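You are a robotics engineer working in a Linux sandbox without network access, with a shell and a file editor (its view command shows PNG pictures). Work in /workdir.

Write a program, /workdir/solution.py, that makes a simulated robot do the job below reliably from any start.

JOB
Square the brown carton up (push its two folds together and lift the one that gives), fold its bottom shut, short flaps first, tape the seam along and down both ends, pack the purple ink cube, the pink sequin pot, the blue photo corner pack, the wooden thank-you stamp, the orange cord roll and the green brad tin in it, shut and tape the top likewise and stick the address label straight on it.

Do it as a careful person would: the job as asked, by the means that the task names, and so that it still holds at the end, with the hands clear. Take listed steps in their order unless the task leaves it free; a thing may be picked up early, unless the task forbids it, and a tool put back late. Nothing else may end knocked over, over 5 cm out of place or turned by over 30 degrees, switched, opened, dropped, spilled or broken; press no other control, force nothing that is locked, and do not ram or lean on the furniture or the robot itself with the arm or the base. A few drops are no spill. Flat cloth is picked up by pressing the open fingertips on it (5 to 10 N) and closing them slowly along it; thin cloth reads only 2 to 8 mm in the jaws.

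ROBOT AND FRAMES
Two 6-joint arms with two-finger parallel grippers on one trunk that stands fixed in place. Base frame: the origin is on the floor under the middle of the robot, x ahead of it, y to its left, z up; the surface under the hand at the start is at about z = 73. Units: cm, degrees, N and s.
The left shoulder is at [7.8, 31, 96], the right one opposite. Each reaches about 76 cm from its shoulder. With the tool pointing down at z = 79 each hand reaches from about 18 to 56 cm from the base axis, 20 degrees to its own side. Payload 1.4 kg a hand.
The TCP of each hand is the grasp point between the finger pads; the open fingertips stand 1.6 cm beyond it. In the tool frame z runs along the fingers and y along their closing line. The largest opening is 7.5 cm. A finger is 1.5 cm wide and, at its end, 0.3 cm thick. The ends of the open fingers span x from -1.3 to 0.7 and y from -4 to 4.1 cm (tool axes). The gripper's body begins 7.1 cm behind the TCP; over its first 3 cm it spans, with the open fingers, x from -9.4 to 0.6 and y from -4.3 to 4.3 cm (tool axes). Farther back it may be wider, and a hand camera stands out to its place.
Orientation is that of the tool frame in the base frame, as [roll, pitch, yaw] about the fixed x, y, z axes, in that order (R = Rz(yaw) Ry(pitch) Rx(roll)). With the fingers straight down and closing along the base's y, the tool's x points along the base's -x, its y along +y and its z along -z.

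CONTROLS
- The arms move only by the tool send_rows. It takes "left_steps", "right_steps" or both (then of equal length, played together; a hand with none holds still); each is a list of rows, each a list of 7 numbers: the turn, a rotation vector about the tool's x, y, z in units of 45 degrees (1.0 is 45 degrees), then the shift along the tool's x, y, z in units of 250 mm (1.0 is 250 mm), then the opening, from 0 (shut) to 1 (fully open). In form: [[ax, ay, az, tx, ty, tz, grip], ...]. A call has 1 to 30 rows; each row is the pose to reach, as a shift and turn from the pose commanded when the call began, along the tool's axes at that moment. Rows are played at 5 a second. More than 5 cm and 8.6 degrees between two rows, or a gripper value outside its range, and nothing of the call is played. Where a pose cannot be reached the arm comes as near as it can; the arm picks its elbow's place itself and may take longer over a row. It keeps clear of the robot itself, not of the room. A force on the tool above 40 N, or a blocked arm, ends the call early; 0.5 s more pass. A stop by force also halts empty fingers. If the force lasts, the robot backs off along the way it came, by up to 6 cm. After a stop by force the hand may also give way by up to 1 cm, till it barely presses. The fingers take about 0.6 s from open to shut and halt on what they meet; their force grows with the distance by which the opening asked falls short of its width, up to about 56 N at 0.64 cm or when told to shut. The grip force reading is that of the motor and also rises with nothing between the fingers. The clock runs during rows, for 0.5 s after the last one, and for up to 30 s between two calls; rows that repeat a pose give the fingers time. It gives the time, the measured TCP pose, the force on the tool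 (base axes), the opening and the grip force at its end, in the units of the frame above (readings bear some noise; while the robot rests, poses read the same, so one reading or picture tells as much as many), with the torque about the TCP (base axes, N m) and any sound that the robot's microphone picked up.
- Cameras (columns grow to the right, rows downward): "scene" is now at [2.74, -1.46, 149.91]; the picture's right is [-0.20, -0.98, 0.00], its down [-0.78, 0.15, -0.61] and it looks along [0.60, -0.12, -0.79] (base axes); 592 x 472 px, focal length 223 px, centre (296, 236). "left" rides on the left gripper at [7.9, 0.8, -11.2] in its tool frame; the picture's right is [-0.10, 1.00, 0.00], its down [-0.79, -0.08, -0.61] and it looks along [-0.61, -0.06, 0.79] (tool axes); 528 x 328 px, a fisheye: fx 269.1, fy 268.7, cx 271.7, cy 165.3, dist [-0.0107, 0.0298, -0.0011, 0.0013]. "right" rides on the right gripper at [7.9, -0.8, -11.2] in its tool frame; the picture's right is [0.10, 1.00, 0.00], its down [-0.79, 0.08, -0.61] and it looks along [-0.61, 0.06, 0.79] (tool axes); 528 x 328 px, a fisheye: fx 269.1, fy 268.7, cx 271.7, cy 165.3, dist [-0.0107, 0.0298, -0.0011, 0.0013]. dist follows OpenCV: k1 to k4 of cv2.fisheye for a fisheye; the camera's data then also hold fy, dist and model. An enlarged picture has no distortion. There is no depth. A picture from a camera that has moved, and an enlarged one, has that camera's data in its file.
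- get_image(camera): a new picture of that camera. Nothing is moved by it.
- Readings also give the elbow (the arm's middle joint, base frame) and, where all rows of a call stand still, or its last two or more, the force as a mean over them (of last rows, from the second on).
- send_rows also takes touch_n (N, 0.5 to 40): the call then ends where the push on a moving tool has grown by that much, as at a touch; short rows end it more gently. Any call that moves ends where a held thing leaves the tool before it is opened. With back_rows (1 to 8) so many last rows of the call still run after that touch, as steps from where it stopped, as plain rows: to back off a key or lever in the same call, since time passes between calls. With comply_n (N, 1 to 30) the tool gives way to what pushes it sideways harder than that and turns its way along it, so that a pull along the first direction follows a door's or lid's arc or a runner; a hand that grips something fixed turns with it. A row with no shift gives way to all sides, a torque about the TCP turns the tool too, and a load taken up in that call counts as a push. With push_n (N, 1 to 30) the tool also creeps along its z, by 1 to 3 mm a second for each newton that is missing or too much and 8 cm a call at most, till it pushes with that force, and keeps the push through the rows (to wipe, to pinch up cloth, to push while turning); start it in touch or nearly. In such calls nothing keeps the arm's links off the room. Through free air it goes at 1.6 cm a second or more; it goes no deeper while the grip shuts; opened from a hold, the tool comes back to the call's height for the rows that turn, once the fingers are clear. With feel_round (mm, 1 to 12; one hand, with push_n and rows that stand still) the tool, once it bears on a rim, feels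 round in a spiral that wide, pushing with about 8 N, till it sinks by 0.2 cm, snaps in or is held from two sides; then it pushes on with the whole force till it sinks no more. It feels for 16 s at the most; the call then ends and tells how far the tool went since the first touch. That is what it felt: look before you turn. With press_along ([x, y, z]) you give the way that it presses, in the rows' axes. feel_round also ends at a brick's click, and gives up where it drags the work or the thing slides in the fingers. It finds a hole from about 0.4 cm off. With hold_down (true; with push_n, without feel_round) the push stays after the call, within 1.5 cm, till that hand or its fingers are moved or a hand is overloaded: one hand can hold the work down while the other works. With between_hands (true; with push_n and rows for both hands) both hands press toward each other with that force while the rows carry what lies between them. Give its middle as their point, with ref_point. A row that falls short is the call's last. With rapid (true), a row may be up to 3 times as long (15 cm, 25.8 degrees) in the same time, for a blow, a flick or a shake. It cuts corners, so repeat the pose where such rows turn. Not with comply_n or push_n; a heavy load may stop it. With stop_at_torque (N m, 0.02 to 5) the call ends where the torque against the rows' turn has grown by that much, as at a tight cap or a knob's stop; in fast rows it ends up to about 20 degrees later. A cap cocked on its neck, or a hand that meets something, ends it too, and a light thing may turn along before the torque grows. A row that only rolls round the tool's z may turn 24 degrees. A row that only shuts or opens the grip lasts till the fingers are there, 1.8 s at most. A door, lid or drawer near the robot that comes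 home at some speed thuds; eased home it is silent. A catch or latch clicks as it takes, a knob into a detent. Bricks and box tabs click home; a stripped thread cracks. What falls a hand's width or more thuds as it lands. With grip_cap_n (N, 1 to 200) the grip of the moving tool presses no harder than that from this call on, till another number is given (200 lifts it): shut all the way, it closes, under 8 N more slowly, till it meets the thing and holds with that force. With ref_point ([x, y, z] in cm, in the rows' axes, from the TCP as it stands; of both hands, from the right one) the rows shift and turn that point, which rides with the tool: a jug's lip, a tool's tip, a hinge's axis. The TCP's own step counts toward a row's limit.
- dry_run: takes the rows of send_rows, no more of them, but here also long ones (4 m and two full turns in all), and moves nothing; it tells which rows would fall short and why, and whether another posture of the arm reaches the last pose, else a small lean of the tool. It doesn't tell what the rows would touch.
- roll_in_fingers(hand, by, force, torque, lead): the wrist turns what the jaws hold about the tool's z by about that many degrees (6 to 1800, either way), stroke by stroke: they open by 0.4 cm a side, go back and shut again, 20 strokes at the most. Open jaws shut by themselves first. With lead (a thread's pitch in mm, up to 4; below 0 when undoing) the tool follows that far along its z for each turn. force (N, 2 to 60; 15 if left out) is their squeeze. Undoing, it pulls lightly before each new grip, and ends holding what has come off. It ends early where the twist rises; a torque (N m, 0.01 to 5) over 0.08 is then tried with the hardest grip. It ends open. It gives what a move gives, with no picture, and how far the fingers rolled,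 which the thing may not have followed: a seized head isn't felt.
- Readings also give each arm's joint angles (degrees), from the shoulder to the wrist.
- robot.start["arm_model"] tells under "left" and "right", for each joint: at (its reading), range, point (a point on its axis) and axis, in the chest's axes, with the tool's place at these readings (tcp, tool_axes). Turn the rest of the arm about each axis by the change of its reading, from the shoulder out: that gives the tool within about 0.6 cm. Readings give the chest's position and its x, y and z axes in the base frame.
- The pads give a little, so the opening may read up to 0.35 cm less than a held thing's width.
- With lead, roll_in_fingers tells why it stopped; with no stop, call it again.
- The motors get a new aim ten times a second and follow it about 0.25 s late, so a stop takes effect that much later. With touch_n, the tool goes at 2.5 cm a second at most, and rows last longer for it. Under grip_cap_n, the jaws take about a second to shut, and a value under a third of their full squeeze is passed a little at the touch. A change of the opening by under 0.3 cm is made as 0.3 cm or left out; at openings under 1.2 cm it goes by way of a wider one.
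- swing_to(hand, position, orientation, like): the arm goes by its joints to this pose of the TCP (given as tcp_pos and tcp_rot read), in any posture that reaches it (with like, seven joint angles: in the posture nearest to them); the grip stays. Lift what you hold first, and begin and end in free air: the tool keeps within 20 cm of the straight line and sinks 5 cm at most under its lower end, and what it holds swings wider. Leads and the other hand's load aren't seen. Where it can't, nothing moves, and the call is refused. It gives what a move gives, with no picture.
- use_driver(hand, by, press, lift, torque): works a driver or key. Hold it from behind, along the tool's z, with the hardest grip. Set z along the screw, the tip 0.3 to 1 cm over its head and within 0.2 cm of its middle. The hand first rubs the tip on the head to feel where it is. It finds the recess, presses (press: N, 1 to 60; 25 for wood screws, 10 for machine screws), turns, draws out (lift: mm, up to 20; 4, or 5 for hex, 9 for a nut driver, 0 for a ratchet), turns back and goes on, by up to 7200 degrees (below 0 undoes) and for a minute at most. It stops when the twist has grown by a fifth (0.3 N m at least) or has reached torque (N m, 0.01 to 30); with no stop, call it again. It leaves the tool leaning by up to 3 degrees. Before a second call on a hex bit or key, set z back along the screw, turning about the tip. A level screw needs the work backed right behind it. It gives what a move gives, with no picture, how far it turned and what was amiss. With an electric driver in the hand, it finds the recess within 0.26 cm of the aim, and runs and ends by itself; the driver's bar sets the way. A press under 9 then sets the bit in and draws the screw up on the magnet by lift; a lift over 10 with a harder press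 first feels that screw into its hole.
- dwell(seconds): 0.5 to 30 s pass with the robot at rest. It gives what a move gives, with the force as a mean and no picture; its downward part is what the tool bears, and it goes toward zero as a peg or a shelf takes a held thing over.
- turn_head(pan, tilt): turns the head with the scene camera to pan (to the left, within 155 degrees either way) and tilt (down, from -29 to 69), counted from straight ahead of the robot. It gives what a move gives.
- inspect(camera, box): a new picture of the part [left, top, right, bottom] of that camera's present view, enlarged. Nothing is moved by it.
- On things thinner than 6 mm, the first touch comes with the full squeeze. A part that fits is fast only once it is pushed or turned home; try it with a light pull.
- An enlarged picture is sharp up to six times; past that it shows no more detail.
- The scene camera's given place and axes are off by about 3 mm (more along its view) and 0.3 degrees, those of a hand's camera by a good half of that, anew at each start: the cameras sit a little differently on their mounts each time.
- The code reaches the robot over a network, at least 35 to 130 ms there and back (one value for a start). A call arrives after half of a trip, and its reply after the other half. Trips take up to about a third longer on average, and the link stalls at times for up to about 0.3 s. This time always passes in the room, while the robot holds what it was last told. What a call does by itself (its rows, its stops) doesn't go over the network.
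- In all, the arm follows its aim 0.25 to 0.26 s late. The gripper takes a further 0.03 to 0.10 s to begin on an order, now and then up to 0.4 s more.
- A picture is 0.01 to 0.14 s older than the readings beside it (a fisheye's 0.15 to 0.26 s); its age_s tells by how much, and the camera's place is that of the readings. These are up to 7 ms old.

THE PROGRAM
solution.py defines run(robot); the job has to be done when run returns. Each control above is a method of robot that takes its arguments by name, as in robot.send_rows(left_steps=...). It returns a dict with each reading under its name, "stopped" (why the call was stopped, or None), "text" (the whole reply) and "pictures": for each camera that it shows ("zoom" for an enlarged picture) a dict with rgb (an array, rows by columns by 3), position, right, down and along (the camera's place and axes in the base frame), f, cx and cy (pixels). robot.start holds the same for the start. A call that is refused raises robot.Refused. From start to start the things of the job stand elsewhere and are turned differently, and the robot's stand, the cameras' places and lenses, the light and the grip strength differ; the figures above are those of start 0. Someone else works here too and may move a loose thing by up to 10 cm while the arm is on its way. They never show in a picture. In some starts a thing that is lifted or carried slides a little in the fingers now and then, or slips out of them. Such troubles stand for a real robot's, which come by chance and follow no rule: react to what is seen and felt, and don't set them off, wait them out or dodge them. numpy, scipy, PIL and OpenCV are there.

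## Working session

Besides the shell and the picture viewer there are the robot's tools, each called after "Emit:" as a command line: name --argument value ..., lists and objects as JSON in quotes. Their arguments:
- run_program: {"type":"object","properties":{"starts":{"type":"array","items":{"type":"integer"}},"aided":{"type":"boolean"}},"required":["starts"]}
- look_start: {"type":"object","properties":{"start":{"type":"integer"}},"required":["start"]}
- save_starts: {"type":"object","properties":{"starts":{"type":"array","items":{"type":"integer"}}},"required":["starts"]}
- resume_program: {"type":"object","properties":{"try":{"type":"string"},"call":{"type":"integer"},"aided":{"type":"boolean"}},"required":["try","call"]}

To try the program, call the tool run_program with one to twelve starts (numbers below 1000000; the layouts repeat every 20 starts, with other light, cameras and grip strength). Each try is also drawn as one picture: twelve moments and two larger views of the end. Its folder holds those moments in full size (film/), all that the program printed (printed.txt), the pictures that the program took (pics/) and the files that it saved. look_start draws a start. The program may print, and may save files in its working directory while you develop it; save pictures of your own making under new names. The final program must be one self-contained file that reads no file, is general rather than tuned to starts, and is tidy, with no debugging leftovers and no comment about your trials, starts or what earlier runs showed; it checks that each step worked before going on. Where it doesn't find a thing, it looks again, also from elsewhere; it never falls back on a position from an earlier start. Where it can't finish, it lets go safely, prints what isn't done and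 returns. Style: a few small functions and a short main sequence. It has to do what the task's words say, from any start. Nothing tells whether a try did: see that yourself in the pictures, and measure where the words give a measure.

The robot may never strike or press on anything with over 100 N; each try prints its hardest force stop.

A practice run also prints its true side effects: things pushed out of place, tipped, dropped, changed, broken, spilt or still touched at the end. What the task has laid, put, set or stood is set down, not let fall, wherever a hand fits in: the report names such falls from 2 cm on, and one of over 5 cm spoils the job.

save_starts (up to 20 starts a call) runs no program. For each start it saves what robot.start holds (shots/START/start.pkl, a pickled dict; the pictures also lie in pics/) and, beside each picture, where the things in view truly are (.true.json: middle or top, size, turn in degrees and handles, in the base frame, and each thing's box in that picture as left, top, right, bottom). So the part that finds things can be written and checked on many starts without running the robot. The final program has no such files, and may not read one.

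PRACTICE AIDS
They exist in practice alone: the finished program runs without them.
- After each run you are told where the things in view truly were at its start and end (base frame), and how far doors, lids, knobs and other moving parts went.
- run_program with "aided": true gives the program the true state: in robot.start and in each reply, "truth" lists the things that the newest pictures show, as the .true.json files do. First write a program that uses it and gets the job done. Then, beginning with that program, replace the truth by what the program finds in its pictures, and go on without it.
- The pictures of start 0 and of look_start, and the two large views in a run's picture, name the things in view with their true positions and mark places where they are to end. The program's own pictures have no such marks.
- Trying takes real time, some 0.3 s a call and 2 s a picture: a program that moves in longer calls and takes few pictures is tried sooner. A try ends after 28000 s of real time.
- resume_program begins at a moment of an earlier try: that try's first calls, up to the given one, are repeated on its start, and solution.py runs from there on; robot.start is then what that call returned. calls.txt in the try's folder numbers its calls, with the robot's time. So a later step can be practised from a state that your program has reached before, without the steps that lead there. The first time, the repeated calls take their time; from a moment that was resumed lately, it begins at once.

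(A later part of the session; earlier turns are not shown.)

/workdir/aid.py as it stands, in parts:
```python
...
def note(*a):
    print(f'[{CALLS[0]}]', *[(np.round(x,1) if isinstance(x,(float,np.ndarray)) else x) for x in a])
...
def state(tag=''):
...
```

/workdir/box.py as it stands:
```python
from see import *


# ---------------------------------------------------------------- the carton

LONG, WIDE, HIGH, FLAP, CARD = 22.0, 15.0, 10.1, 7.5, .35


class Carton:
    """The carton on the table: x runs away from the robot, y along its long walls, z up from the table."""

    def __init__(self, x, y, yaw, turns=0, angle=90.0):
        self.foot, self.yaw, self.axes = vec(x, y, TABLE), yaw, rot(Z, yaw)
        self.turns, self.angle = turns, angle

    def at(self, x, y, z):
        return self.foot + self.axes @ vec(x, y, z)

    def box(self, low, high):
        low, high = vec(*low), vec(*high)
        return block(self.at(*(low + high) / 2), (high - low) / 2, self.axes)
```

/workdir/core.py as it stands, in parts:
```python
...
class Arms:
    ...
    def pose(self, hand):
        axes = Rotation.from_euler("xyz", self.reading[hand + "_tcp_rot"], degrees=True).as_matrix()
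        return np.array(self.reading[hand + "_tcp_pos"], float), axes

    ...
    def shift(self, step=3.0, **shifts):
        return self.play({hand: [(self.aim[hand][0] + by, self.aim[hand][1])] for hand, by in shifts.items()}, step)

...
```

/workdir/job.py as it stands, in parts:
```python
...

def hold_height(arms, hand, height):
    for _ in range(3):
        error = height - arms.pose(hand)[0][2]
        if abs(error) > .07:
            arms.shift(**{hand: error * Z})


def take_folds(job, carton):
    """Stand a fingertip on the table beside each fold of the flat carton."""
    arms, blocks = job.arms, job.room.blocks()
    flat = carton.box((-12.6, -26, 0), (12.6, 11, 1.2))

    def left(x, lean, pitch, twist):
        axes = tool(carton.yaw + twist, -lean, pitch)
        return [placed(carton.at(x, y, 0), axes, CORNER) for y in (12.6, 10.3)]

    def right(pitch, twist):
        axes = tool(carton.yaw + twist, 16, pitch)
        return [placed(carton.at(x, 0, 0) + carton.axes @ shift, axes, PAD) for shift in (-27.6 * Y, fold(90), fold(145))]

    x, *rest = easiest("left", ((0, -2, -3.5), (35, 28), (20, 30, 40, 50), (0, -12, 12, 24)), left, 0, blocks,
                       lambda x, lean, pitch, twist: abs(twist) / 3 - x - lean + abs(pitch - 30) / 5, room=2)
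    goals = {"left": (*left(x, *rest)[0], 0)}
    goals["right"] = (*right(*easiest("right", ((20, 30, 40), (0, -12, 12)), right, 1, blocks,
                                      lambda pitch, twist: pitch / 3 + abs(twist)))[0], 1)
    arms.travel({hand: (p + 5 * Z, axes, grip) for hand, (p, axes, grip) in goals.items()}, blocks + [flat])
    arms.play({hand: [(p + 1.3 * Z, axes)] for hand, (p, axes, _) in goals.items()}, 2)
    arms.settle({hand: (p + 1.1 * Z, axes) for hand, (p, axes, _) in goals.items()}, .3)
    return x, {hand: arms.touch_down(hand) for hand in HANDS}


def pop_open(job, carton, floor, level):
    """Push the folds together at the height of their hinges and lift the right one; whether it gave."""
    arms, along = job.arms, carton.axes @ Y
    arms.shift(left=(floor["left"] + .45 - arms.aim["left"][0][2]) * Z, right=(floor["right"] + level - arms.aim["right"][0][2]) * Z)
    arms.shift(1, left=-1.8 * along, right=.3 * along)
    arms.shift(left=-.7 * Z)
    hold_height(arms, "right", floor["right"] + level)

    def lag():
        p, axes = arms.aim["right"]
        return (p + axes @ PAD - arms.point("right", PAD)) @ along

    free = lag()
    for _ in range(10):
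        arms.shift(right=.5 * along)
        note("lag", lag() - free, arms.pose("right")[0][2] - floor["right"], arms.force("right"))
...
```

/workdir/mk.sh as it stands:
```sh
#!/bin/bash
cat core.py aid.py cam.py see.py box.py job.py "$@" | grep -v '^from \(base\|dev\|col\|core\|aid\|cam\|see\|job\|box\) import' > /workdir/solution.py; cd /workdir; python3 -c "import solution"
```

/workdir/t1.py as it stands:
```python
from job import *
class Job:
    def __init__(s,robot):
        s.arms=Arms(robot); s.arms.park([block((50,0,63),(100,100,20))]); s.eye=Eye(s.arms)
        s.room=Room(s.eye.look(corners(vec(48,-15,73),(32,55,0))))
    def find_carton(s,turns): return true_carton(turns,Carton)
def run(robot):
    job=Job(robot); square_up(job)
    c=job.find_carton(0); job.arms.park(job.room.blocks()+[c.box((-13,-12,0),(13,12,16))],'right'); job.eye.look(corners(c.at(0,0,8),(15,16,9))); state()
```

Emit:
resume_program --try "030_start1" --call 24 --aided true

```text
start 1: the program ran to its end; ended at 29 s after 5 calls; force stops 0; side effects: swap carton left is still touched; picture: runs/031_start1/film.png
truly, at the start (base frame, cm): brown carton middle [41.7, -12.7, 73.2], turned -106.0 degrees; purple ink cube middle [35.2, 30.9, 74.6], turned -102.0 degrees; brown carton inside top [37.4, -11.5, 80.8], turned -106.0 degrees; pink sequin pot middle [34.1, 23.4, 74.8], turned -97.0 degrees; blue photo corner pack middle [33.0, 15.9, 74.7], turned -101.0 degrees; wooden thank-you stamp middle [42.7, 29.8, 74.7], turned -96.0 degrees; orange cord roll middle [41.6, 22.3, 74.9], turned -100.0 degrees; green brad tin middle [40.5, 14.8, 74.5], turned -95.0 degrees; address label middle [55.6, 11.2, 80.5], turned -80.0 degrees; brown carton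 left bottom flap middle [34.5, -7.0, 73.8], turned to 0.0 degrees (shut 90.0, open 0.0); brown carton front bottom flap middle [33.2, -10.2, 73.2], turned to 0.0 degrees (shut 90.0, open 0.0); brown carton left wall middle [42.7, -9.3, 73.8], turned to 2.0 degrees (shut 90.0, open 0.0); brown carton back bottom flap middle [29.0, -24.6, 74.1], turned to 0.0 degrees (shut 90.0, open 0.0); supplies tray middle [37.9, 22.8, 73.5], turned -98.0 degrees; brown carton back wall middle [37.5, -27.1, 74.1], turned to 178.0 degrees (shut 90.0, open 0.0); brown carton left top flap middle [50.8, -11.7, 73.8], turned to 0.0 degrees (shut 90.0, open 0.0)
truly, at the end (base frame, cm): brown carton middle [43.3, -10.8, 73.2], turned -109.0 degrees; purple ink cube middle [35.2, 30.9, 74.6], turned -102.0 degrees; brown carton inside top [39.1, -9.4, 80.8], turned -109.0 degrees; pink sequin pot middle [34.1, 23.4, 74.8], turned -97.0 degrees; blue photo corner pack middle [33.0, 15.9, 74.7], turned -101.0 degrees; wooden thank-you stamp middle [42.7, 29.8, 74.7], turned -96.0 degrees; green brad tin middle [40.5, 14.8, 74.5], turned -95.0 degrees; address label middle [55.6, 11.2, 80.5], turned -80.0 degrees; brown carton left bottom flap middle [36.4, -4.7, 73.8], turned to 0.0 degrees (shut 90.0, open 0.0); brown carton left wall middle [44.4, -7.5, 73.8], turned to 2.0 degrees (shut 90.0, open 0.0); brown carton right bottom flap middle [29.2, -25.5, 73.4], turned to -0.1 degrees (shut 90.0, open 0.0); brown carton back wall middle [38.3, -25.0, 74.1], turned to 178.0 degrees (shut 90.0, open 0.0); brown carton back bottom flap middle [30.0, -22.1, 74.1], turned to 0.1 degrees (shut 90.0, open 0.0); brown carton front bottom flap middle [34.9, -7.9, 73.2], turned to 0.0 degrees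 (shut 90.0, open 0.0); brown carton left top flap middle [52.5, -10.3, 73.8], turned to 0.0 degrees (shut 90.0, open 0.0); brown carton back top flap middle [46.7, -27.9, 74.1], turned to 0.1 degrees (shut 90.0, open 0.0)
truly, parts that move: brown carton left bottom flap turns from 90 (shut) to 0 (open) degrees: 0 at the start, 0 to 0 on the way, 0 at the end; brown carton front bottom flap turns from 90 (shut) to 0 (open) degrees: 0 at the start, 0 to 0 on the way, 0 at the end; brown carton left wall turns from 90 (shut) to 0 (open) degrees: 2 at the start, 2 to 2.1 on the way, 2 at the end; brown carton back bottom flap turns from 90 (shut) to 0 (open) degrees: 0 at the start, 0 to 0.1 on the way, 0.1 at the end; brown carton back wall turns from 90 (shut) to 0 (open) degrees: 178 at the start, 178 to 178 on the way, 178 at the end; brown carton left top flap turns from 90 (shut) to 0 (open) degrees: 0 at the start, 0 to 0 on the way, 0 at the end; window handle turns from 0 (shut) to 90 (open) degrees: 0 at the start, 0 to 0 on the way, 0 at the end; brown carton back top flap turns from 90 (shut) to 0 (open) degrees: 0 at the start, 0 to 0.1 on the way, 0.1 at the end
[1] left [43.  -1.4 74.2] [1.6 4.6 6.7]
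[3] right [ 31.4 -34.9  76. ] [-2.1 -7.1  0.3]
[5]  C[43.3, -10.8, 73.2] yaw-109 tilt0 lw=2
```

```bash
cd /workdir; python3 - <<'E'
s=open('job.py').read()
s=s.replace('''    arms.shift(left=(floor["left"] + .45 - arms.aim["left"][0][2]) * Z, right=(floor["right"] + level - arms.aim["right"][0][2]) * Z)
    arms.shift(1, left=-1.8 * along, right=.3 * along)
    arms.shift(left=-.7 * Z)
    hold_height(arms, "right", floor["right"] + level)
''','''    hold_heights(arms, left=floor["left"] + .25, right=floor["right"] + level)
    arms.shift(.5, left=-1.8 * along, right=.3 * along)
    note("left slid", arms.pose("left")[0][2] - floor["left"])
    arms.shift(left=-.5 * Z)
    note("left down", arms.pose("left")[0][2] - floor["left"]); state()
''')
a=s.index('def hold_height'); b=s.index('def take_folds')
s=s[:a]+'''def hold_heights(arms, **heights):
    for _ in range(4):
        errors = {hand: height - arms.pose(hand)[0][2] for hand, height in heights.items()}
        if max(map(abs, errors.values())) > .07:
            arms.shift(**{hand: error * Z for hand, error in errors.items()})


'''+s[b:]
open('job.py','w').write(s)
E
./mk.sh t1.py
```

```text
(no output)
```

Emit:
run_program --starts '[1]' --aided true

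```text
start 1: the program ran to its end; ended at 85 s after 53 calls; force stops 3, the hardest at 57 N; side effects: none; picture: runs/032_start1/film.png
truly, at the start (base frame, cm): brown carton middle [41.7, -12.7, 73.2], turned -106.0 degrees; purple ink cube middle [35.2, 30.9, 74.6], turned -102.0 degrees; brown carton inside top [37.4, -11.5, 80.8], turned -106.0 degrees; pink sequin pot middle [34.1, 23.4, 74.8], turned -97.0 degrees; blue photo corner pack middle [33.0, 15.9, 74.7], turned -101.0 degrees; wooden thank-you stamp middle [42.7, 29.8, 74.7], turned -96.0 degrees; orange cord roll middle [41.6, 22.3, 74.9], turned -100.0 degrees; green brad tin middle [40.5, 14.8, 74.5], turned -95.0 degrees; address label middle [55.6, 11.2, 80.5], turned -80.0 degrees; brown carton left bottom flap middle [34.5, -7.0, 73.8], turned to 0.0 degrees (shut 90.0, open 0.0); brown carton front bottom flap middle [33.2, -10.2, 73.2], turned to 0.0 degrees (shut 90.0, open 0.0); brown carton left wall middle [42.7, -9.3, 73.8], turned to 2.0 degrees (shut 90.0, open 0.0); brown carton back bottom flap middle [29.0, -24.6, 74.1], turned to 0.0 degrees (shut 90.0, open 0.0); supplies tray middle [37.9, 22.8, 73.5], turned -98.0 degrees; brown carton back wall middle [37.5, -27.1, 74.1], turned to 178.0 degrees (shut 90.0, open 0.0); brown carton left top flap middle [50.8, -11.7, 73.8], turned to 0.0 degrees (shut 90.0, open 0.0)
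truly, at the end (base frame, cm): brown carton middle [44.3, -18.3, 73.2], turned -93.0 degrees; purple ink cube middle [35.2, 30.9, 74.6], turned -102.0 degrees; brown carton inside top [39.8, -18.0, 80.8], turned -93.0 degrees; pink sequin pot middle [34.1, 23.4, 74.8], turned -97.0 degrees; blue photo corner pack middle [33.0, 15.9, 74.7], turned -101.0 degrees; wooden thank-you stamp middle [42.7, 29.8, 74.7], turned -96.0 degrees; orange cord roll middle [41.6, 22.3, 74.9], turned -100.0 degrees; green brad tin middle [40.5, 14.8, 74.5], turned -95.0 degrees; address label middle [55.6, 11.2, 80.5], turned -80.0 degrees; supplies tray middle [37.9, 22.8, 73.5], turned -98.0 degrees
truly, parts that move: brown carton left bottom flap turns from 90 (shut) to 0 (open) degrees: 0 at the start, 0 to 2.7 on the way, 1.2 at the end; brown carton front bottom flap turns from 90 (shut) to 0 (open) degrees: 0 at the start, 0 to 0.2 on the way, 0.2 at the end; brown carton left wall turns from 90 (shut) to 0 (open) degrees: 2 at the start, 2 to 135 on the way, 111.6 at the end; brown carton back bottom flap turns from 90 (shut) to 0 (open) degrees: 0 at the start, 0 to 0 on the way, 0 at the end; brown carton back wall turns from 90 (shut) to 0 (open) degrees: 178 at the start, 45 to 178 on the way, 68.4 at the end; brown carton left top flap turns from 90 (shut) to 0 (open) degrees: 0 at the start, 0 to 0 on the way, 0 at the end; window handle turns from 0 (shut) to 90 (open) degrees: 0 at the start, 0 to 0 on the way, 0 at the end; brown carton back top flap turns from 90 (shut) to 0 (open) degrees: 0 at the start, 0 to 0 on the way, 0 at the end
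[4] easiest left (-3.5, 35, 40, 0) margin 48.0 gap 2.1
[4] easiest right (20, 0) margin 28.0 gap 1.3
[19] left slid 0.3
[20] left down 0.2
[20]  C[41.8, -13.0, 73.2] yaw-107 tilt0 lw=2
[21] lag -0.1 0.7 [ 0.6 -1.1 -1.9]
[22] lag -0.0 0.7 [-0.6 -0.4 -0.1]
[23] lag 0.1 0.7 [ 0.9 -1.1 -0.3]
[24] lag 0.5 0.5 [ 0.7 -2.4 -0.6]
[25] lag 0.9 0.5 [-0.8 -3.4  0.6]
[26] 2.0 81.1 [-2.1 -6.6 -2.1] 74.2
[27] 2.0 81.4 [-2.7 -9.5 -1.5] 75.2
[28] 2.0 81.6 [ -3.8 -10.   -0.5] 76.0
[29] 2.3 81.9 [ -4.2 -11.1  -0.6] 77.0
[30] 2.3 82.1 [ -3.5 -10.8   0. ] 78.0
[31] 2.3 82.4 [ -4.2 -10.6  -0.3] 78.9
[32] 2.3 82.7 [ -2.9 -10.7   0.6] 79.9
[33] 2.3 82.9 [ -3.5 -10.5   0.6] 80.8
[34] 2.3 83.1 [ -4.  -11.8   2. ] 81.7
[35] 2.3 83.3 [ -3.9 -11.9   1.7] 82.5
[36] 2.3 83.5 [ -3.8 -11.4   2.3] 83.3
[37] 2.3 83.7 [ -4.3 -12.3   2.4] 84.0
[38] 2.3 83.9 [ -5.4 -14.5   2.9] 84.8
[38] span 35.5 [ -5.4 -14.5   2.9]
[39] span 35.4 [ -7.8 -16.2   5.1]
[40] span 30.8 [-2.2 -3.1  0.6]
[41] 66 r [ 33.6 -27.4  86.4] err [-0.5 -1.  -0.4] rerr [-2.6  1.2 -0.6] F [ 0.4 -1.5  1.6] o 7.5
[41]  C[42.4, -11.5, 73.5] yaw-103 tilt2 lw=64
[43] STOPPED stopped in row 1 (left hand): the force on the tool passed its limit at 40 N (the readings are from after the stop); the commanded pose is now the measured one
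[43] 98 r [ 34.7 -29.3  88. ] err [ 1.  -0.9  0.4] rerr [-3.1 -2.6 -0.5] F [-1.3 -0.2  3.1] o 7.5
[43]  C[40.9, -20.7, 73.3] yaw-98 tilt1 lw=96 lbf=2
[44] press r [ 34.7 -29.3  87.9] err [ 1.  -0.9  0.7] rerr [-3.1 -2.6 -0.5] F [-1.3  0.1 12.9] o 7.5
[44]  C[40.9, -20.7, 73.3] yaw-98 tilt1 lw=96 lbf=2
[45]  C[40.9, -20.7, 73.2] yaw-98 tilt0 lw=95
[46]  C[40.9, -20.7, 73.2] yaw-98 tilt0 lw=95
[47] STOPPED stopped in row 9 (right hand): the force on the tool passed its limit at 57 N (the readings are from after the stop); the commanded pose is now the measured one
[48] over r [ 36.9 -21.4  83.4] err [0.1 0.  0. ] rerr [ 0.2 -0.2  0. ] F [-4.2  0.1  9.9] o 7.5
[48]  C[42.6, -21.9, 73.2] yaw-98 tilt0 lw=135
[49] STOPPED stopped in row 3 (right hand): the force on the tool passed its limit at 52 N (the readings are from after the stop); the commanded pose is now the measured one
[49]  C[42.6, -22.0, 73.2] yaw-97 tilt0 lw=135
[51]  C[43.2, -18.6, 74.3] yaw-99 tilt6 lw=112
[51] REACH right 17 29 [ 19.3 -30.6 129.6] [ 158.  -20.   73. -159.  101. -163.]
[53]  C[44.3, -18.3, 73.2] yaw-93 tilt0
```

```bash
cd /workdir; ls; wc -l *.py
```

```text
aid.py
base.py
box.py
cam.py
col.py
core.py
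dev.py
e1.py
e10.py
e11.py
e12.py
e13.py
e14.py
e15.py
e2.py
e3.py
e4.py
e5.py
e6.py
e7.py
e8.py
e9.py
fit.py
g.py
g2.py
g3.py
g4.py
g5.py
g6.py
job.py
kin.py
lib0.py
mk.sh
mont.py
pics
runs
s1.py
see.py
shots
solution.py
start0
t1.py
t2.py
top.py
v1.py
    44 aid.py
   146 base.py
    21 box.py
    40 cam.py
    83 col.py
   269 core.py
    40 dev.py
    24 e1.py
    61 e10.py
    38 e11.py
    39 e12.py
    31 e13.py
    39 e14.py
    40 e15.py
    17 e2.py
    27 e3.py
    41 e4.py
    35 e5.py
    43 e6.py
    28 e7.py
    47 e8.py
    65 e9.py
    10 fit.py
    17 g.py
    17 g2.py
    27 g3.py
    18 g4.py
    19 g5.py
    13 g6.py
   135 job.py
    21 kin.py
     5 lib0.py
    12 mont.py
    14 s1.py
   105 see.py
   617 solution.py
     9 t1.py
     9 t2.py
    17 top.py
    17 v1.py
  2300 total
```

```bash
cd /workdir; cat core.py aid.py cam.py box.py job.py t1.py t2.py mk.sh
```

```text
import itertools

import cv2
import numpy as np
from scipy import ndimage, optimize
from scipy.spatial.transform import Rotation

X, Y, Z = np.eye(3)
TABLE = 73.0
HANDS = ("left", "right")
SIDE = {"left": 1, "right": -1}


class Failed(Exception):
    """A step of the job did not work."""


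# ---------------------------------------------------------------- geometry

def vec(*values):
    return np.array(values, float)


def unit(v):
    return v / np.linalg.norm(v, axis=-1, keepdims=True)


def rot(axis, degrees):
    return Rotation.from_rotvec(np.multiply.outer(np.radians(degrees), axis)).as_matrix()


def turn_between(a, b):
    return np.degrees(Rotation.from_matrix(a.T @ b).magnitude())


def sin(degrees):
    return np.sin(np.radians(degrees))


def cos(degrees):
    return np.cos(np.radians(degrees))


def heading(v):
    return np.degrees(np.arctan2(v[..., 1], v[..., 0]))


def wrap(degrees, period=360):
    return (degrees + period / 2) % period - period / 2


DOWN = rot(Y, 180)


def tool(yaw=0, lean=0, pitch=0, roll=0):
    """Fingers down, rolled, their tips pitched ahead and leant to the left, all turned by yaw."""
    return rot(Z, yaw) @ rot(X, lean) @ rot(Y, -pitch) @ DOWN @ rot(Z, roll)


# ---------------------------------------------------------------- the arms' model

LIMITS = vec((-148, 173), (-88, 118), (2, 175), (-88, 88), (2, 178), (-118, 118))
STIFFNESS = vec(250, 250, 250, 12.5, 12.5, 10)
UPPER_ARM, FOREARM, WRIST_LINK, WRIST = 26.4, 25.224, 7.4, vec(-4.4, 0, -16.63)
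PARK = {"left": vec(-10, -35, 120, 75, 90, 0), "right": vec(-65, -20, 110, 70, 90, 0)}


def forward(hand, q):
    """Tool position and axes, and points along the arm, for arrays of joint angles."""
    s = -SIDE[hand]
    q1, q2, q3, q4, q5, q6 = np.moveaxis(np.asarray(q, float)[..., None], -2, 0)
    out, across = cos(q1) * X + sin(s * q1) * Y, cos(q1) * Y - sin(s * q1) * X

    def rising(angle):
        return cos(angle) * out + sin(angle) * Z

    shoulder = vec(6, -30 * s, 96) + 2 * out
    elbow = shoulder + UPPER_ARM * rising(90 - q2)
    joint = elbow + FOREARM * rising(103.76 - q2 - q3)
    link, up = rising(90 - q2 - q3 - q4), rising(180 - q2 - q3 - q4)
    wrist = joint + WRIST_LINK * link
    z = sin(q5) * link + s * cos(q5) * across
    x = np.cross(up, z) * sin(s * q6) - up * cos(q6)
    axes = np.stack([x, np.cross(z, x), z], -1)
    back = elbow + 5 * rising(180 - q2 - q3)
    arm = [wrist, wrist + 5.5 * up, joint, (joint + wrist + 5 * up) / 2, (elbow + back) / 2]
    arm += [joint + (back - joint) * t for t in (.25, .5, .75)]
    return wrist - axes @ WRIST, axes, np.stack(arm, -2)


def inverse(hand, p, axes):
    """Joint angles for arrays of tool poses, and the degrees left to the nearest limit."""
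    s = -SIDE[hand]
    w = p + axes @ WRIST - vec(6, -30 * s, 96)
    out = unit(w * (1, 1, 0))
    x, y, z = np.moveaxis(axes, -1, 0)
    pitch = np.degrees(np.arctan2(-z[..., 2], (z * out).sum(-1)))
    up = sin(pitch)[..., None] * out + cos(pitch)[..., None] * Z
    r = (w * out).sum(-1) - 2 - WRIST_LINK * cos(pitch)
    h = w[..., 2] + WRIST_LINK * sin(pitch)
    d = np.hypot(r, h)
    bend = np.arccos(np.clip((d * d + UPPER_ARM ** 2 - FOREARM ** 2) / (2 * d * UPPER_ARM), -1, 1))
    q2 = 90 - np.degrees(np.arctan2(h, r) + bend)
    q3 = 103.76 - q2 - np.degrees(np.arctan2(h - UPPER_ARM * cos(q2), r - UPPER_ARM * sin(q2)))
    q5 = np.degrees(np.arccos(np.clip(s * (z * np.cross(Z, out)).sum(-1), -1, 1)))
    q6 = np.degrees(np.arctan2(s * (y * up).sum(-1), -(x * up).sum(-1)))
    q = np.stack([s * heading(w), q2, q3, wrap(pitch - q2 - q3 + 90), q5, q6], -1)
    margin = np.minimum(q - LIMITS[:, 0], LIMITS[:, 1] - q).min(-1)
    return q, np.minimum(margin, (51.2 - d) * 10)


def braced(hand, p, axes, *loads):
    """The pose to command so that the soft arm stays at (p, axes) while it exerts (force, tool point) loads."""
    q = inverse(hand, p, axes)[0]
    places, frames, _ = forward(hand, q + np.degrees(1e-4) * np.eye(6))
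    torque = sum((places + frames @ at - p - axes @ at) @ force for force, at in loads) * 100
    return forward(hand, np.clip(q + np.degrees(torque / STIFFNESS), LIMITS[:, 0] + .5, LIMITS[:, 1] - .5))[:2]


def balls(hand, q, grip, extra=()):
    """The arm and the hand, without the fingertips, as balls: their middles and radii."""
    p, axes, arm = forward(hand, q)
    parts = [(-4.4, 0, -10, 3.1), (-4.4, 0, -13, 3.1), (-8.2, 0, -9.3, 1.7), (8, 0, -11.7, 2), (3.5, 0, -11.7, 1)]
    parts += [(x, y, -7, 1.3) for x in (-8.4, -4.4, -.6) for y in (-3.1, 0, 3.1)]
    for s, (x, z, radius) in itertools.product((1, -1), ((-8.3, -5.8, 1.3), (-.7, -5.8, 1.3), (-4.6, -3.6, .9), (-.4, -3.3, .9))):
        parts.append((x, s * (grip * 3.75 + radius), z, radius))
    parts = np.array(parts + list(extra))
    middles = p[..., None, :] + np.einsum("...ij,kj->...ki", axes, parts[:, :3])
    return np.concatenate([middles, arm], -2), np.concatenate([parts[:, 3], (3.3, 4.2, 4.5, 4, 6, 4, 4.2, 4.5)])


def block(middle, half, axes=np.eye(3)):
    return np.asarray(middle, float), np.asarray(half, float), axes


def clearance(middles, radii, blocks):
    """The least gap between the balls and the blocks."""
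    gaps = []
    for middle, half, axes in blocks:
        d = np.abs((middles - middle) @ axes) - half
        gaps.append((np.linalg.norm(np.maximum(d, 0), axis=-1) + np.minimum(d.max(-1), 0) - radii).min(-1))
    return np.min(gaps, 0)


def easiest(hand, options, poses, grip, blocks, cost=lambda *option: 0, extra=(), room=1.5):
    """Of all combinations of options, the one whose poses(...) keep best within reach and clear of the blocks."""
    options = list(itertools.product(*options))
    paths = [poses(*option) for option in options]
    q, margin = inverse(hand, *(np.array([[pose[i] for pose in path] for path in paths]) for i in (0, 1)))
    margin, gap = margin.min(-1), clearance(*balls(hand, q, grip, extra), blocks).min(-1)
    score = np.array([cost(*option) for option in options], float)
    score += np.maximum(0, 15 - margin) * 2 + np.maximum(0, 4 - margin) * 50
    score += np.maximum(0, room - gap) * 30 + np.maximum(0, .4 - gap) * 200
    best = int(np.argmin(score))
    note("easiest", hand, options[best], "margin", margin[best].round(), "gap", gap[best].round(1))
    return options[best]


def free_way(hand, start, goal, grip, blocks, extra=()):
    """Joint angles from start to goal, by way of the posture that keeps the way short and clear."""
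    extra = list(extra) + [(-.3, s * grip * 3.75, .6, 1.2) for s in (1, -1)]
    random = np.random.default_rng(0)
    vias = start + (goal - start) * random.uniform(.1, .9, (240, 1))
    vias += random.normal(size=(240, 6)) * (25, 30, 30, 25, 15, 15) * np.linspace(0, 1.3, 240)[:, None]
    vias = np.clip(vias, LIMITS[:, 0] + (0, 30, 25, 3, 10, 3), LIMITS[:, 1] - (0, 0, 20, 3, 10, 3))[:, None]
    t = np.linspace(0, 1, 13)[1:, None]
    ways = np.concatenate([start + (vias - start) * t, vias + (goal - vias) * t], 1)
    middles, radii = balls(hand, ways, grip, extra)
    length = np.linalg.norm(np.diff(middles[..., [0, -9], :], axis=1), axis=-1).sum((1, 2))
    lack = np.maximum(0, 4 - clearance(middles, radii, blocks))
    best = int(np.argmin(length / 2 + (lack ** 2).sum(1) * 3 + lack.max(1) * 30))
    if lack[best].max() > 3: note("TIGHT way", hand, 4 - lack[best].max(), lack[best].argmax())
    return ways[best]


# ---------------------------------------------------------------- moving

class Arms:
    """The robot, with the pose and the grip that each hand was last told."""

    def __init__(self, robot):
        self.robot, self.reading = robot, robot.start
        self.aim = {hand: self.pose(hand) for hand in HANDS}
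        self.grip = {hand: min(1.0, self.opening(hand) / 7.5) for hand in HANDS}

    def call(self, name, **arguments):
        reply = getattr(self.robot, name)(**arguments)
        if "left_tcp_pos" in reply:
            self.reading = reply
        return reply

    def pose(self, hand):
        axes = Rotation.from_euler("xyz", self.reading[hand + "_tcp_rot"], degrees=True).as_matrix()
        return np.array(self.reading[hand + "_tcp_pos"], float), axes

    def point(self, hand, at):
        p, axes = self.pose(hand)
        return p + axes @ at

    def force(self, hand):
        return np.array(self.reading[hand + "_contact_force"], float)

    def opening(self, hand):
        return self.reading[hand + "_opening"]

    def play(self, paths, step=3.0, turn=7.0, **options):
        """Take the hands together through their lists of poses (position, axes[, grip]); False if stopped."""
        count = max(len(path) for path in paths.values())
        rows = {hand: [(*self.aim[hand], self.grip[hand])] for hand in paths}
        for i in range(count):
            legs = {hand: (rows[hand][-1], path[min(i, len(path) - 1)]) for hand, path in paths.items()}
            parts = max(max(np.linalg.norm(b[0] - a[0]) / step, turn_between(a[1], b[1]) / turn) for a, b in legs.values())
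            parts = max(1, int(np.ceil(parts)))
            for hand, (a, b) in legs.items():
                swing = Rotation.from_matrix(a[1].T @ b[1]).as_rotvec()
                for t in np.arange(1, parts + 1) / parts:
                    axes = a[1] @ Rotation.from_rotvec(swing * t).as_matrix()
                    rows[hand].append((a[0] + (b[0] - a[0]) * t, axes, b[2] if len(b) > 2 else a[2]))
        check_rows(rows)
        for first in range(1, len(next(iter(rows.values()))), 30):
            steps = {}
            for hand in paths:
                (p0, axes0), chunk = self.aim[hand], rows[hand][first:first + 30]
                steps[hand + "_steps"] = [
                    [*(Rotation.from_matrix(axes0.T @ axes).as_rotvec(degrees=True) / 45).tolist(),
                     *(axes0.T @ (p - p0) / 25).tolist(), float(grip)] for p, axes, grip in chunk]
                self.aim[hand], self.grip[hand] = chunk[-1][:2], chunk[-1][2]
            if self.call("send_rows", **steps, **options)["stopped"]:
                note("STOPPED", self.reading["stopped"])
                self.aim.update({hand: self.pose(hand) for hand in paths})
                return False
        return True

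    def shift(self, step=3.0, **shifts):
        return self.play({hand: [(self.aim[hand][0] + by, self.aim[hand][1])] for hand, by in shifts.items()}, step)

    def jaws(self, **grips):
        return self.play({hand: [(*self.aim[hand], grip)] * 3 for hand, grip in grips.items()})

    def travel(self, goals, blocks, extra=()):
        """Bring the hands through free air to their goals (position, axes, grip)."""
        paths = {}
        for hand, (p, axes, grip) in goals.items():
            ends = inverse(hand, *self.aim[hand])[0], inverse(hand, p, axes)[0]
            way = free_way(hand, *ends, max(grip, self.grip[hand]), blocks, extra if hand == "right" else ())
            paths[hand] = [(*pose, grip) for pose in zip(*forward(hand, way)[:2])]
        if not self.play(paths, 4.5, 8.0):
            raise Failed("an arm met something on its way")

    def park(self, blocks, *hands):
        self.travel({hand: (*forward(hand, PARK[hand])[:2], self.grip[hand]) for hand in hands or HANDS}, blocks)

    def settle(self, goals, tolerance=.12):
        """Correct the commands for sag and friction until the hands read as at their goals (position, axes)."""
        for _ in range(3):
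            errors = {hand: goal[0] - self.pose(hand)[0] for hand, goal in goals.items()}
            errors = {hand: error for hand, error in errors.items() if np.linalg.norm(error) > tolerance}
            if errors:
                self.shift(**{hand: np.clip(error * .8, -1, 1) for hand, error in errors.items()})

    def touch_down(self, hand, reach=3.0):
        """Lower the hand until it no longer follows; the height that it then reads."""
        for _ in range(int(reach / .4)):
            before = self.pose(hand)[0][2]
            self.shift(**{hand: -.4 * Z})
            height = self.pose(hand)[0][2]
            if self.force(hand)[2] > 3.5 and before - height < .22 and height > self.aim[hand][0][2] + .1:
                return height
        raise Failed("a hand did not find the surface under it")
from core import *
import os, re, json, pickle
np.set_printoptions(precision=2, suppress=True, linewidth=170)
CALLS=[0]
def note(*a):
    print(f'[{CALLS[0]}]', *[(np.round(x,1) if isinstance(x,(float,np.ndarray)) else x) for x in a])
def check_rows(rows):
    for h,r in rows.items():
        q,m=inverse(h,np.array([x[0] for x in r]),np.array([x[1] for x in r]))
        if m[1:].min()<.4: note('REACH',h,m.argmin(),len(m),r[m.argmin()][0],q[m.argmin()].round())
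_call=Arms.call
TRUTH={}
def _c(self,name,**k):
    r=_call(self,name,**k); CALLS[0]+=1
    if r.get('truth'): TRUTH.update({t['name']:t for t in r['truth']}); TRUTH['_now']={t['name']:t for t in r['truth']}
    return r
Arms.call=_c
def start_no(): return int(re.findall(r'start(\d+)',os.getcwd())[-1])
def state(tag=''):
    s=[]
    for k,t in TRUTH.get('_now',{}).items():
        if 'carton' in k:
            n=''.join(w[0] for w in k.split()[2:]) or 'C'
            if n=='i': pass
            elif 'now' in t:
                if abs(t['now'])>1.5 and n not in('bw','rw'): s.append(f"{n}={t['now']:.0f}")
            else: s.append(f"C{t['centre']} yaw{t['yaw']:.0f} tilt{t['tilt']}")
    note(tag,' '.join(s))
def show(arms,tag,*hands,at=np.zeros(3)):
    for h in hands or HANDS:
        p,R=arms.pose(h); pc,Rc=arms.aim[h]
        note(tag,h[0],arms.point(h,at),'err',p-pc,'rerr',Rotation.from_matrix(R@Rc.T).as_rotvec(degrees=True),'F',arms.force(h),'o',arms.opening(h))
def snap(arms,P,half=30,cam='scene'):
    from base import project
def true_carton(turns,carton_class):
    T=TRUTH['_now']
    if turns==0:
        t=T['brown carton inside']; C=rot(Z,t['yaw']+90); o=np.array(t['top'])+C@[4.5,0,0]
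        return carton_class(o[0],o[1],t['yaw']+90,0,wall_angle())
def wall_angle():
    T=TRUTH['_now']
    for k in ('left','right'):
        if f'brown carton {k} wall' in T: return T[f'brown carton {k} wall']['now']
    return 180-T['brown carton back wall']['now']
from core import *


# ---------------------------------------------------------------- cameras

def project(picture, points):
    """Pixels (column, row) of points in the base frame, in a picture without distortion."""
    d = points - picture["position"]
    across = np.stack([d @ picture["right"], d @ picture["down"]], -1)
    return vec(picture["cx"], picture["cy"]) + picture["f"] * across / (d @ picture["along"])[..., None]


def at_height(picture, pixels, z):
    """The points at height z that these pixels show."""
    across = (pixels - vec(picture["cx"], picture["cy"])) / picture["f"]
    rays = across @ np.array([picture["right"], picture["down"]]) + picture["along"]
    return picture["position"] + rays * (z - picture["position"][2]) / rays[..., 2:]


def corners(middle, half, axes=np.eye(3)):
    return middle + (np.array(list(itertools.product((-1, 1), repeat=3))) * half) @ axes.T


class Eye:
    """The head camera, aimed at the table."""

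    def __init__(self, arms):
        self.arms = arms
        arms.call("turn_head", pan=-15, tilt=55)
        self.whole = arms.call("get_image", camera="scene")["pictures"]["scene"]

    def look(self, points):
        """An enlarged picture that holds these points."""
        size = vec(*self.whole["rgb"].shape[1::-1])
        pixels = project(self.whole, points)
        low, high = pixels.min(0), pixels.max(0)
        half = size * np.clip(((high - low) / size).max(), 1 / 6, 1) / 2
        middle = np.clip((low + high) / 2, half, size - half)
        box = np.concatenate([middle - half, middle + half]).round().astype(int).tolist()
        return self.arms.call("inspect", camera="scene", box=box)["pictures"]["zoom"]
from see import *


# ---------------------------------------------------------------- the carton

LONG, WIDE, HIGH, FLAP, CARD = 22.0, 15.0, 10.1, 7.5, .35


class Carton:
    """The carton on the table: x runs away from the robot, y along its long walls, z up from the table."""

    def __init__(self, x, y, yaw, turns=0, angle=90.0):
        self.foot, self.yaw, self.axes = vec(x, y, TABLE), yaw, rot(Z, yaw)
        self.turns, self.angle = turns, angle

    def at(self, x, y, z):
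        return self.foot + self.axes @ vec(x, y, z)

    def box(self, low, high):
        low, high = vec(*low), vec(*high)
        return block(self.at(*(low + high) / 2), (high - low) / 2, self.axes)
from box import *


# ---------------------------------------------------------------- squaring the carton up

CORNER = vec(.5, 0, 1.6)
PAD = vec(.5, -3.75, 1.6)


def placed(point, axes, at):
    """The tool pose that puts the tool's point `at` on this point."""
    return point - axes @ at, axes


def fold(angle, inward=0.0):
    """Where the right fold is, from the middle of the lowest wall, when the walls stand at this angle."""
    return vec(0, -LONG / 2 - (WIDE - inward) * cos(angle), CARD + (WIDE - inward) * sin(angle))


def hold_heights(arms, **heights):
    for _ in range(4):
        errors = {hand: height - arms.pose(hand)[0][2] for hand, height in heights.items()}
        if max(map(abs, errors.values())) > .07:
            arms.shift(**{hand: error * Z for hand, error in errors.items()})


def take_folds(job, carton):
    """Stand a fingertip on the table beside each fold of the flat carton."""
    arms, blocks = job.arms, job.room.blocks()
    flat = carton.box((-12.6, -26, 0), (12.6, 11, 1.2))

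    def left(x, lean, pitch, twist):
        axes = tool(carton.yaw + twist, -lean, pitch)
        return [placed(carton.at(x, y, 0), axes, CORNER) for y in (12.6, 10.3)]

    def right(pitch, twist):
        axes = tool(carton.yaw + twist, 16, pitch)
        return [placed(carton.at(x, 0, 0) + carton.axes @ shift, axes, PAD) for shift in (-27.6 * Y, fold(90), fold(145))]

    x, *rest = easiest("left", ((0, -2, -3.5), (35, 28), (20, 30, 40, 50), (0, -12, 12, 24)), left, 0, blocks,
                       lambda x, lean, pitch, twist: abs(twist) / 3 - x - lean + abs(pitch - 30) / 5, room=2)
    goals = {"left": (*left(x, *rest)[0], 0)}
    goals["right"] = (*right(*easiest("right", ((20, 30, 40), (0, -12, 12)), right, 1, blocks,
                                      lambda pitch, twist: pitch / 3 + abs(twist)))[0], 1)
    arms.travel({hand: (p + 5 * Z, axes, grip) for hand, (p, axes, grip) in goals.items()}, blocks + [flat])
    arms.play({hand: [(p + 1.3 * Z, axes)] for hand, (p, axes, _) in goals.items()}, 2)
    arms.settle({hand: (p + 1.1 * Z, axes) for hand, (p, axes, _) in goals.items()}, .3)
    return x, {hand: arms.touch_down(hand) for hand in HANDS}


def pop_open(job, carton, floor, level):
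    """Push the folds together at the height of their hinges and lift the right one; whether it gave."""
    arms, along = job.arms, carton.axes @ Y
    hold_heights(arms, left=floor["left"] + .25, right=floor["right"] + level)
    arms.shift(.5, left=-1.8 * along, right=.3 * along)
    note("left slid", arms.pose("left")[0][2] - floor["left"])
    arms.shift(left=-.5 * Z)
    note("left down", arms.pose("left")[0][2] - floor["left"]); state()

    def lag():
        p, axes = arms.aim["right"]
        return (p + axes @ PAD - arms.point("right", PAD)) @ along

    free = lag()
    for _ in range(10):
        arms.shift(right=.5 * along)
        note("lag", lag() - free, arms.pose("right")[0][2] - floor["right"], arms.force("right"))
        if lag() - free > .6:
            break
    start, axes = arms.aim["right"]

    def pushing(angle, by):
        return start + carton.axes @ (fold(angle) - fold(2)) + by * along, axes

    path = [pushing(angle, np.interp(angle, (2, 17, 45), (0, 5, 2.5))) for angle in range(5, 57, 4)]
    for pose in path:
        arms.play({"right": [pose]}, 1.5)
        note(wall_angle(), TRUTH["brown carton inside"]["top"][2], arms.force("right"), arms.point("right", PAD)[2])
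    for angle in (60, 66, None):
        span = np.linalg.norm(arms.point("right", PAD) - arms.point("left", CORNER))
        note("span", span, arms.force("right"))
        if span < 34.5:
            return pushing
        if angle:
            path.append(pushing(angle, 2.5))
            arms.play({"right": path[-1:]}, 1.5)
    arms.play({"right": path[::-1] + [pushing(2, -2.5)]}, 1.5)
    return None


def lean_over(job, carton, start, end):
    """With a fingertip bearing on the top of the lying carton, lean its walls from start to end and let them back."""
    arms = job.arms
    p, axes = arms.aim["right"]

    def arc(first, last):
        return [(p + carton.axes @ (fold(angle) - fold(start)), axes) for angle in np.linspace(first, last, 9)]

    arms.play({"right": arc(start, end)})
    arms.call("dwell", seconds=20)
    show(arms, "over", "right", at=PAD); state()
    arms.play({"right": arc(end, 92)})
    state()
    arms.shift(.5, right=1.5 * Z)
    arms.shift(right=4 * Z)


def square_up(job):
    arms = job.arms
    carton = job.find_carton(0)
    x, floor = take_folds(job, carton)
    pushing = pop_open(job, carton, floor, .72)
    if not pushing:
        raise Failed("the carton does not open")
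    along = carton.axes @ Y
    slide = np.clip(carton.at(0, 11, 0)[1] + 12, 0, 10)
    arms.play({"right": [pushing(66, .8)], "left": [(arms.aim["left"][0] + 2 * Z, arms.aim["left"][1])]}, 1.5)
    show(arms, "66", "right", at=PAD); state()
    foot, axes = arms.aim["left"]
    paths = {"left": [], "right": []}
    for t in np.linspace(0, 1, 9)[1:]:
        p, turned = pushing(66 + 32 * t, .8 - .4 * t)
        paths["right"].append((p - slide * t * along - .3 * t * Z, turned))
        paths["left"].append((foot - slide * t * along, axes))
    arms.play(paths)
    arms.shift(left=-1.2 * Z)
    show(arms, "98", "right", at=PAD); state()
    arms.shift(right=-.4 * Z)
    show(arms, "press", "right", at=PAD); state()
    arms.shift(left=axes @ vec(0, 0, -8) + 6 * Z)
    state()
    arms.park(job.room.blocks() + [carton.box((-13, -22, 0), (13, 14 - slide, 16))], "left")
    state()
    lean_over(job, carton, 98, 143)
    state()
from job import *
class Job:
    def __init__(s,robot):
        s.arms=Arms(robot); s.arms.park([block((50,0,63),(100,100,20))]); s.eye=Eye(s.arms)
        s.room=Room(s.eye.look(corners(vec(48,-15,73),(32,55,0))))
    def find_carton(s,turns): return true_carton(turns,Carton)
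def run(robot):
    job=Job(robot); square_up(job)
    c=job.find_carton(0); job.arms.park(job.room.blocks()+[c.box((-13,-12,0),(13,12,16))],'right'); job.eye.look(corners(c.at(0,0,8),(15,16,9))); state()
from job import *
def run(robot):
    arms=Arms(robot)
    whole=arms.call("get_image",camera="scene")["pictures"]["scene"]
    eye=Eye.__new__(Eye); eye.arms=arms; eye.whole=whole
    for h,at in (('left',CORNER),('right',PAD)):
        P=arms.point(h,at); note(h,P,arms.force(h)); eye.look(corners(P,(1,1,1)))
        arms.call('get_image',camera=h)
    state()
#!/bin/bash
cat core.py aid.py cam.py see.py box.py job.py "$@" | grep -v '^from \(base\|dev\|col\|core\|aid\|cam\|see\|job\|box\) import' > /workdir/solution.py; cd /workdir; python3 -c "import solution"
```

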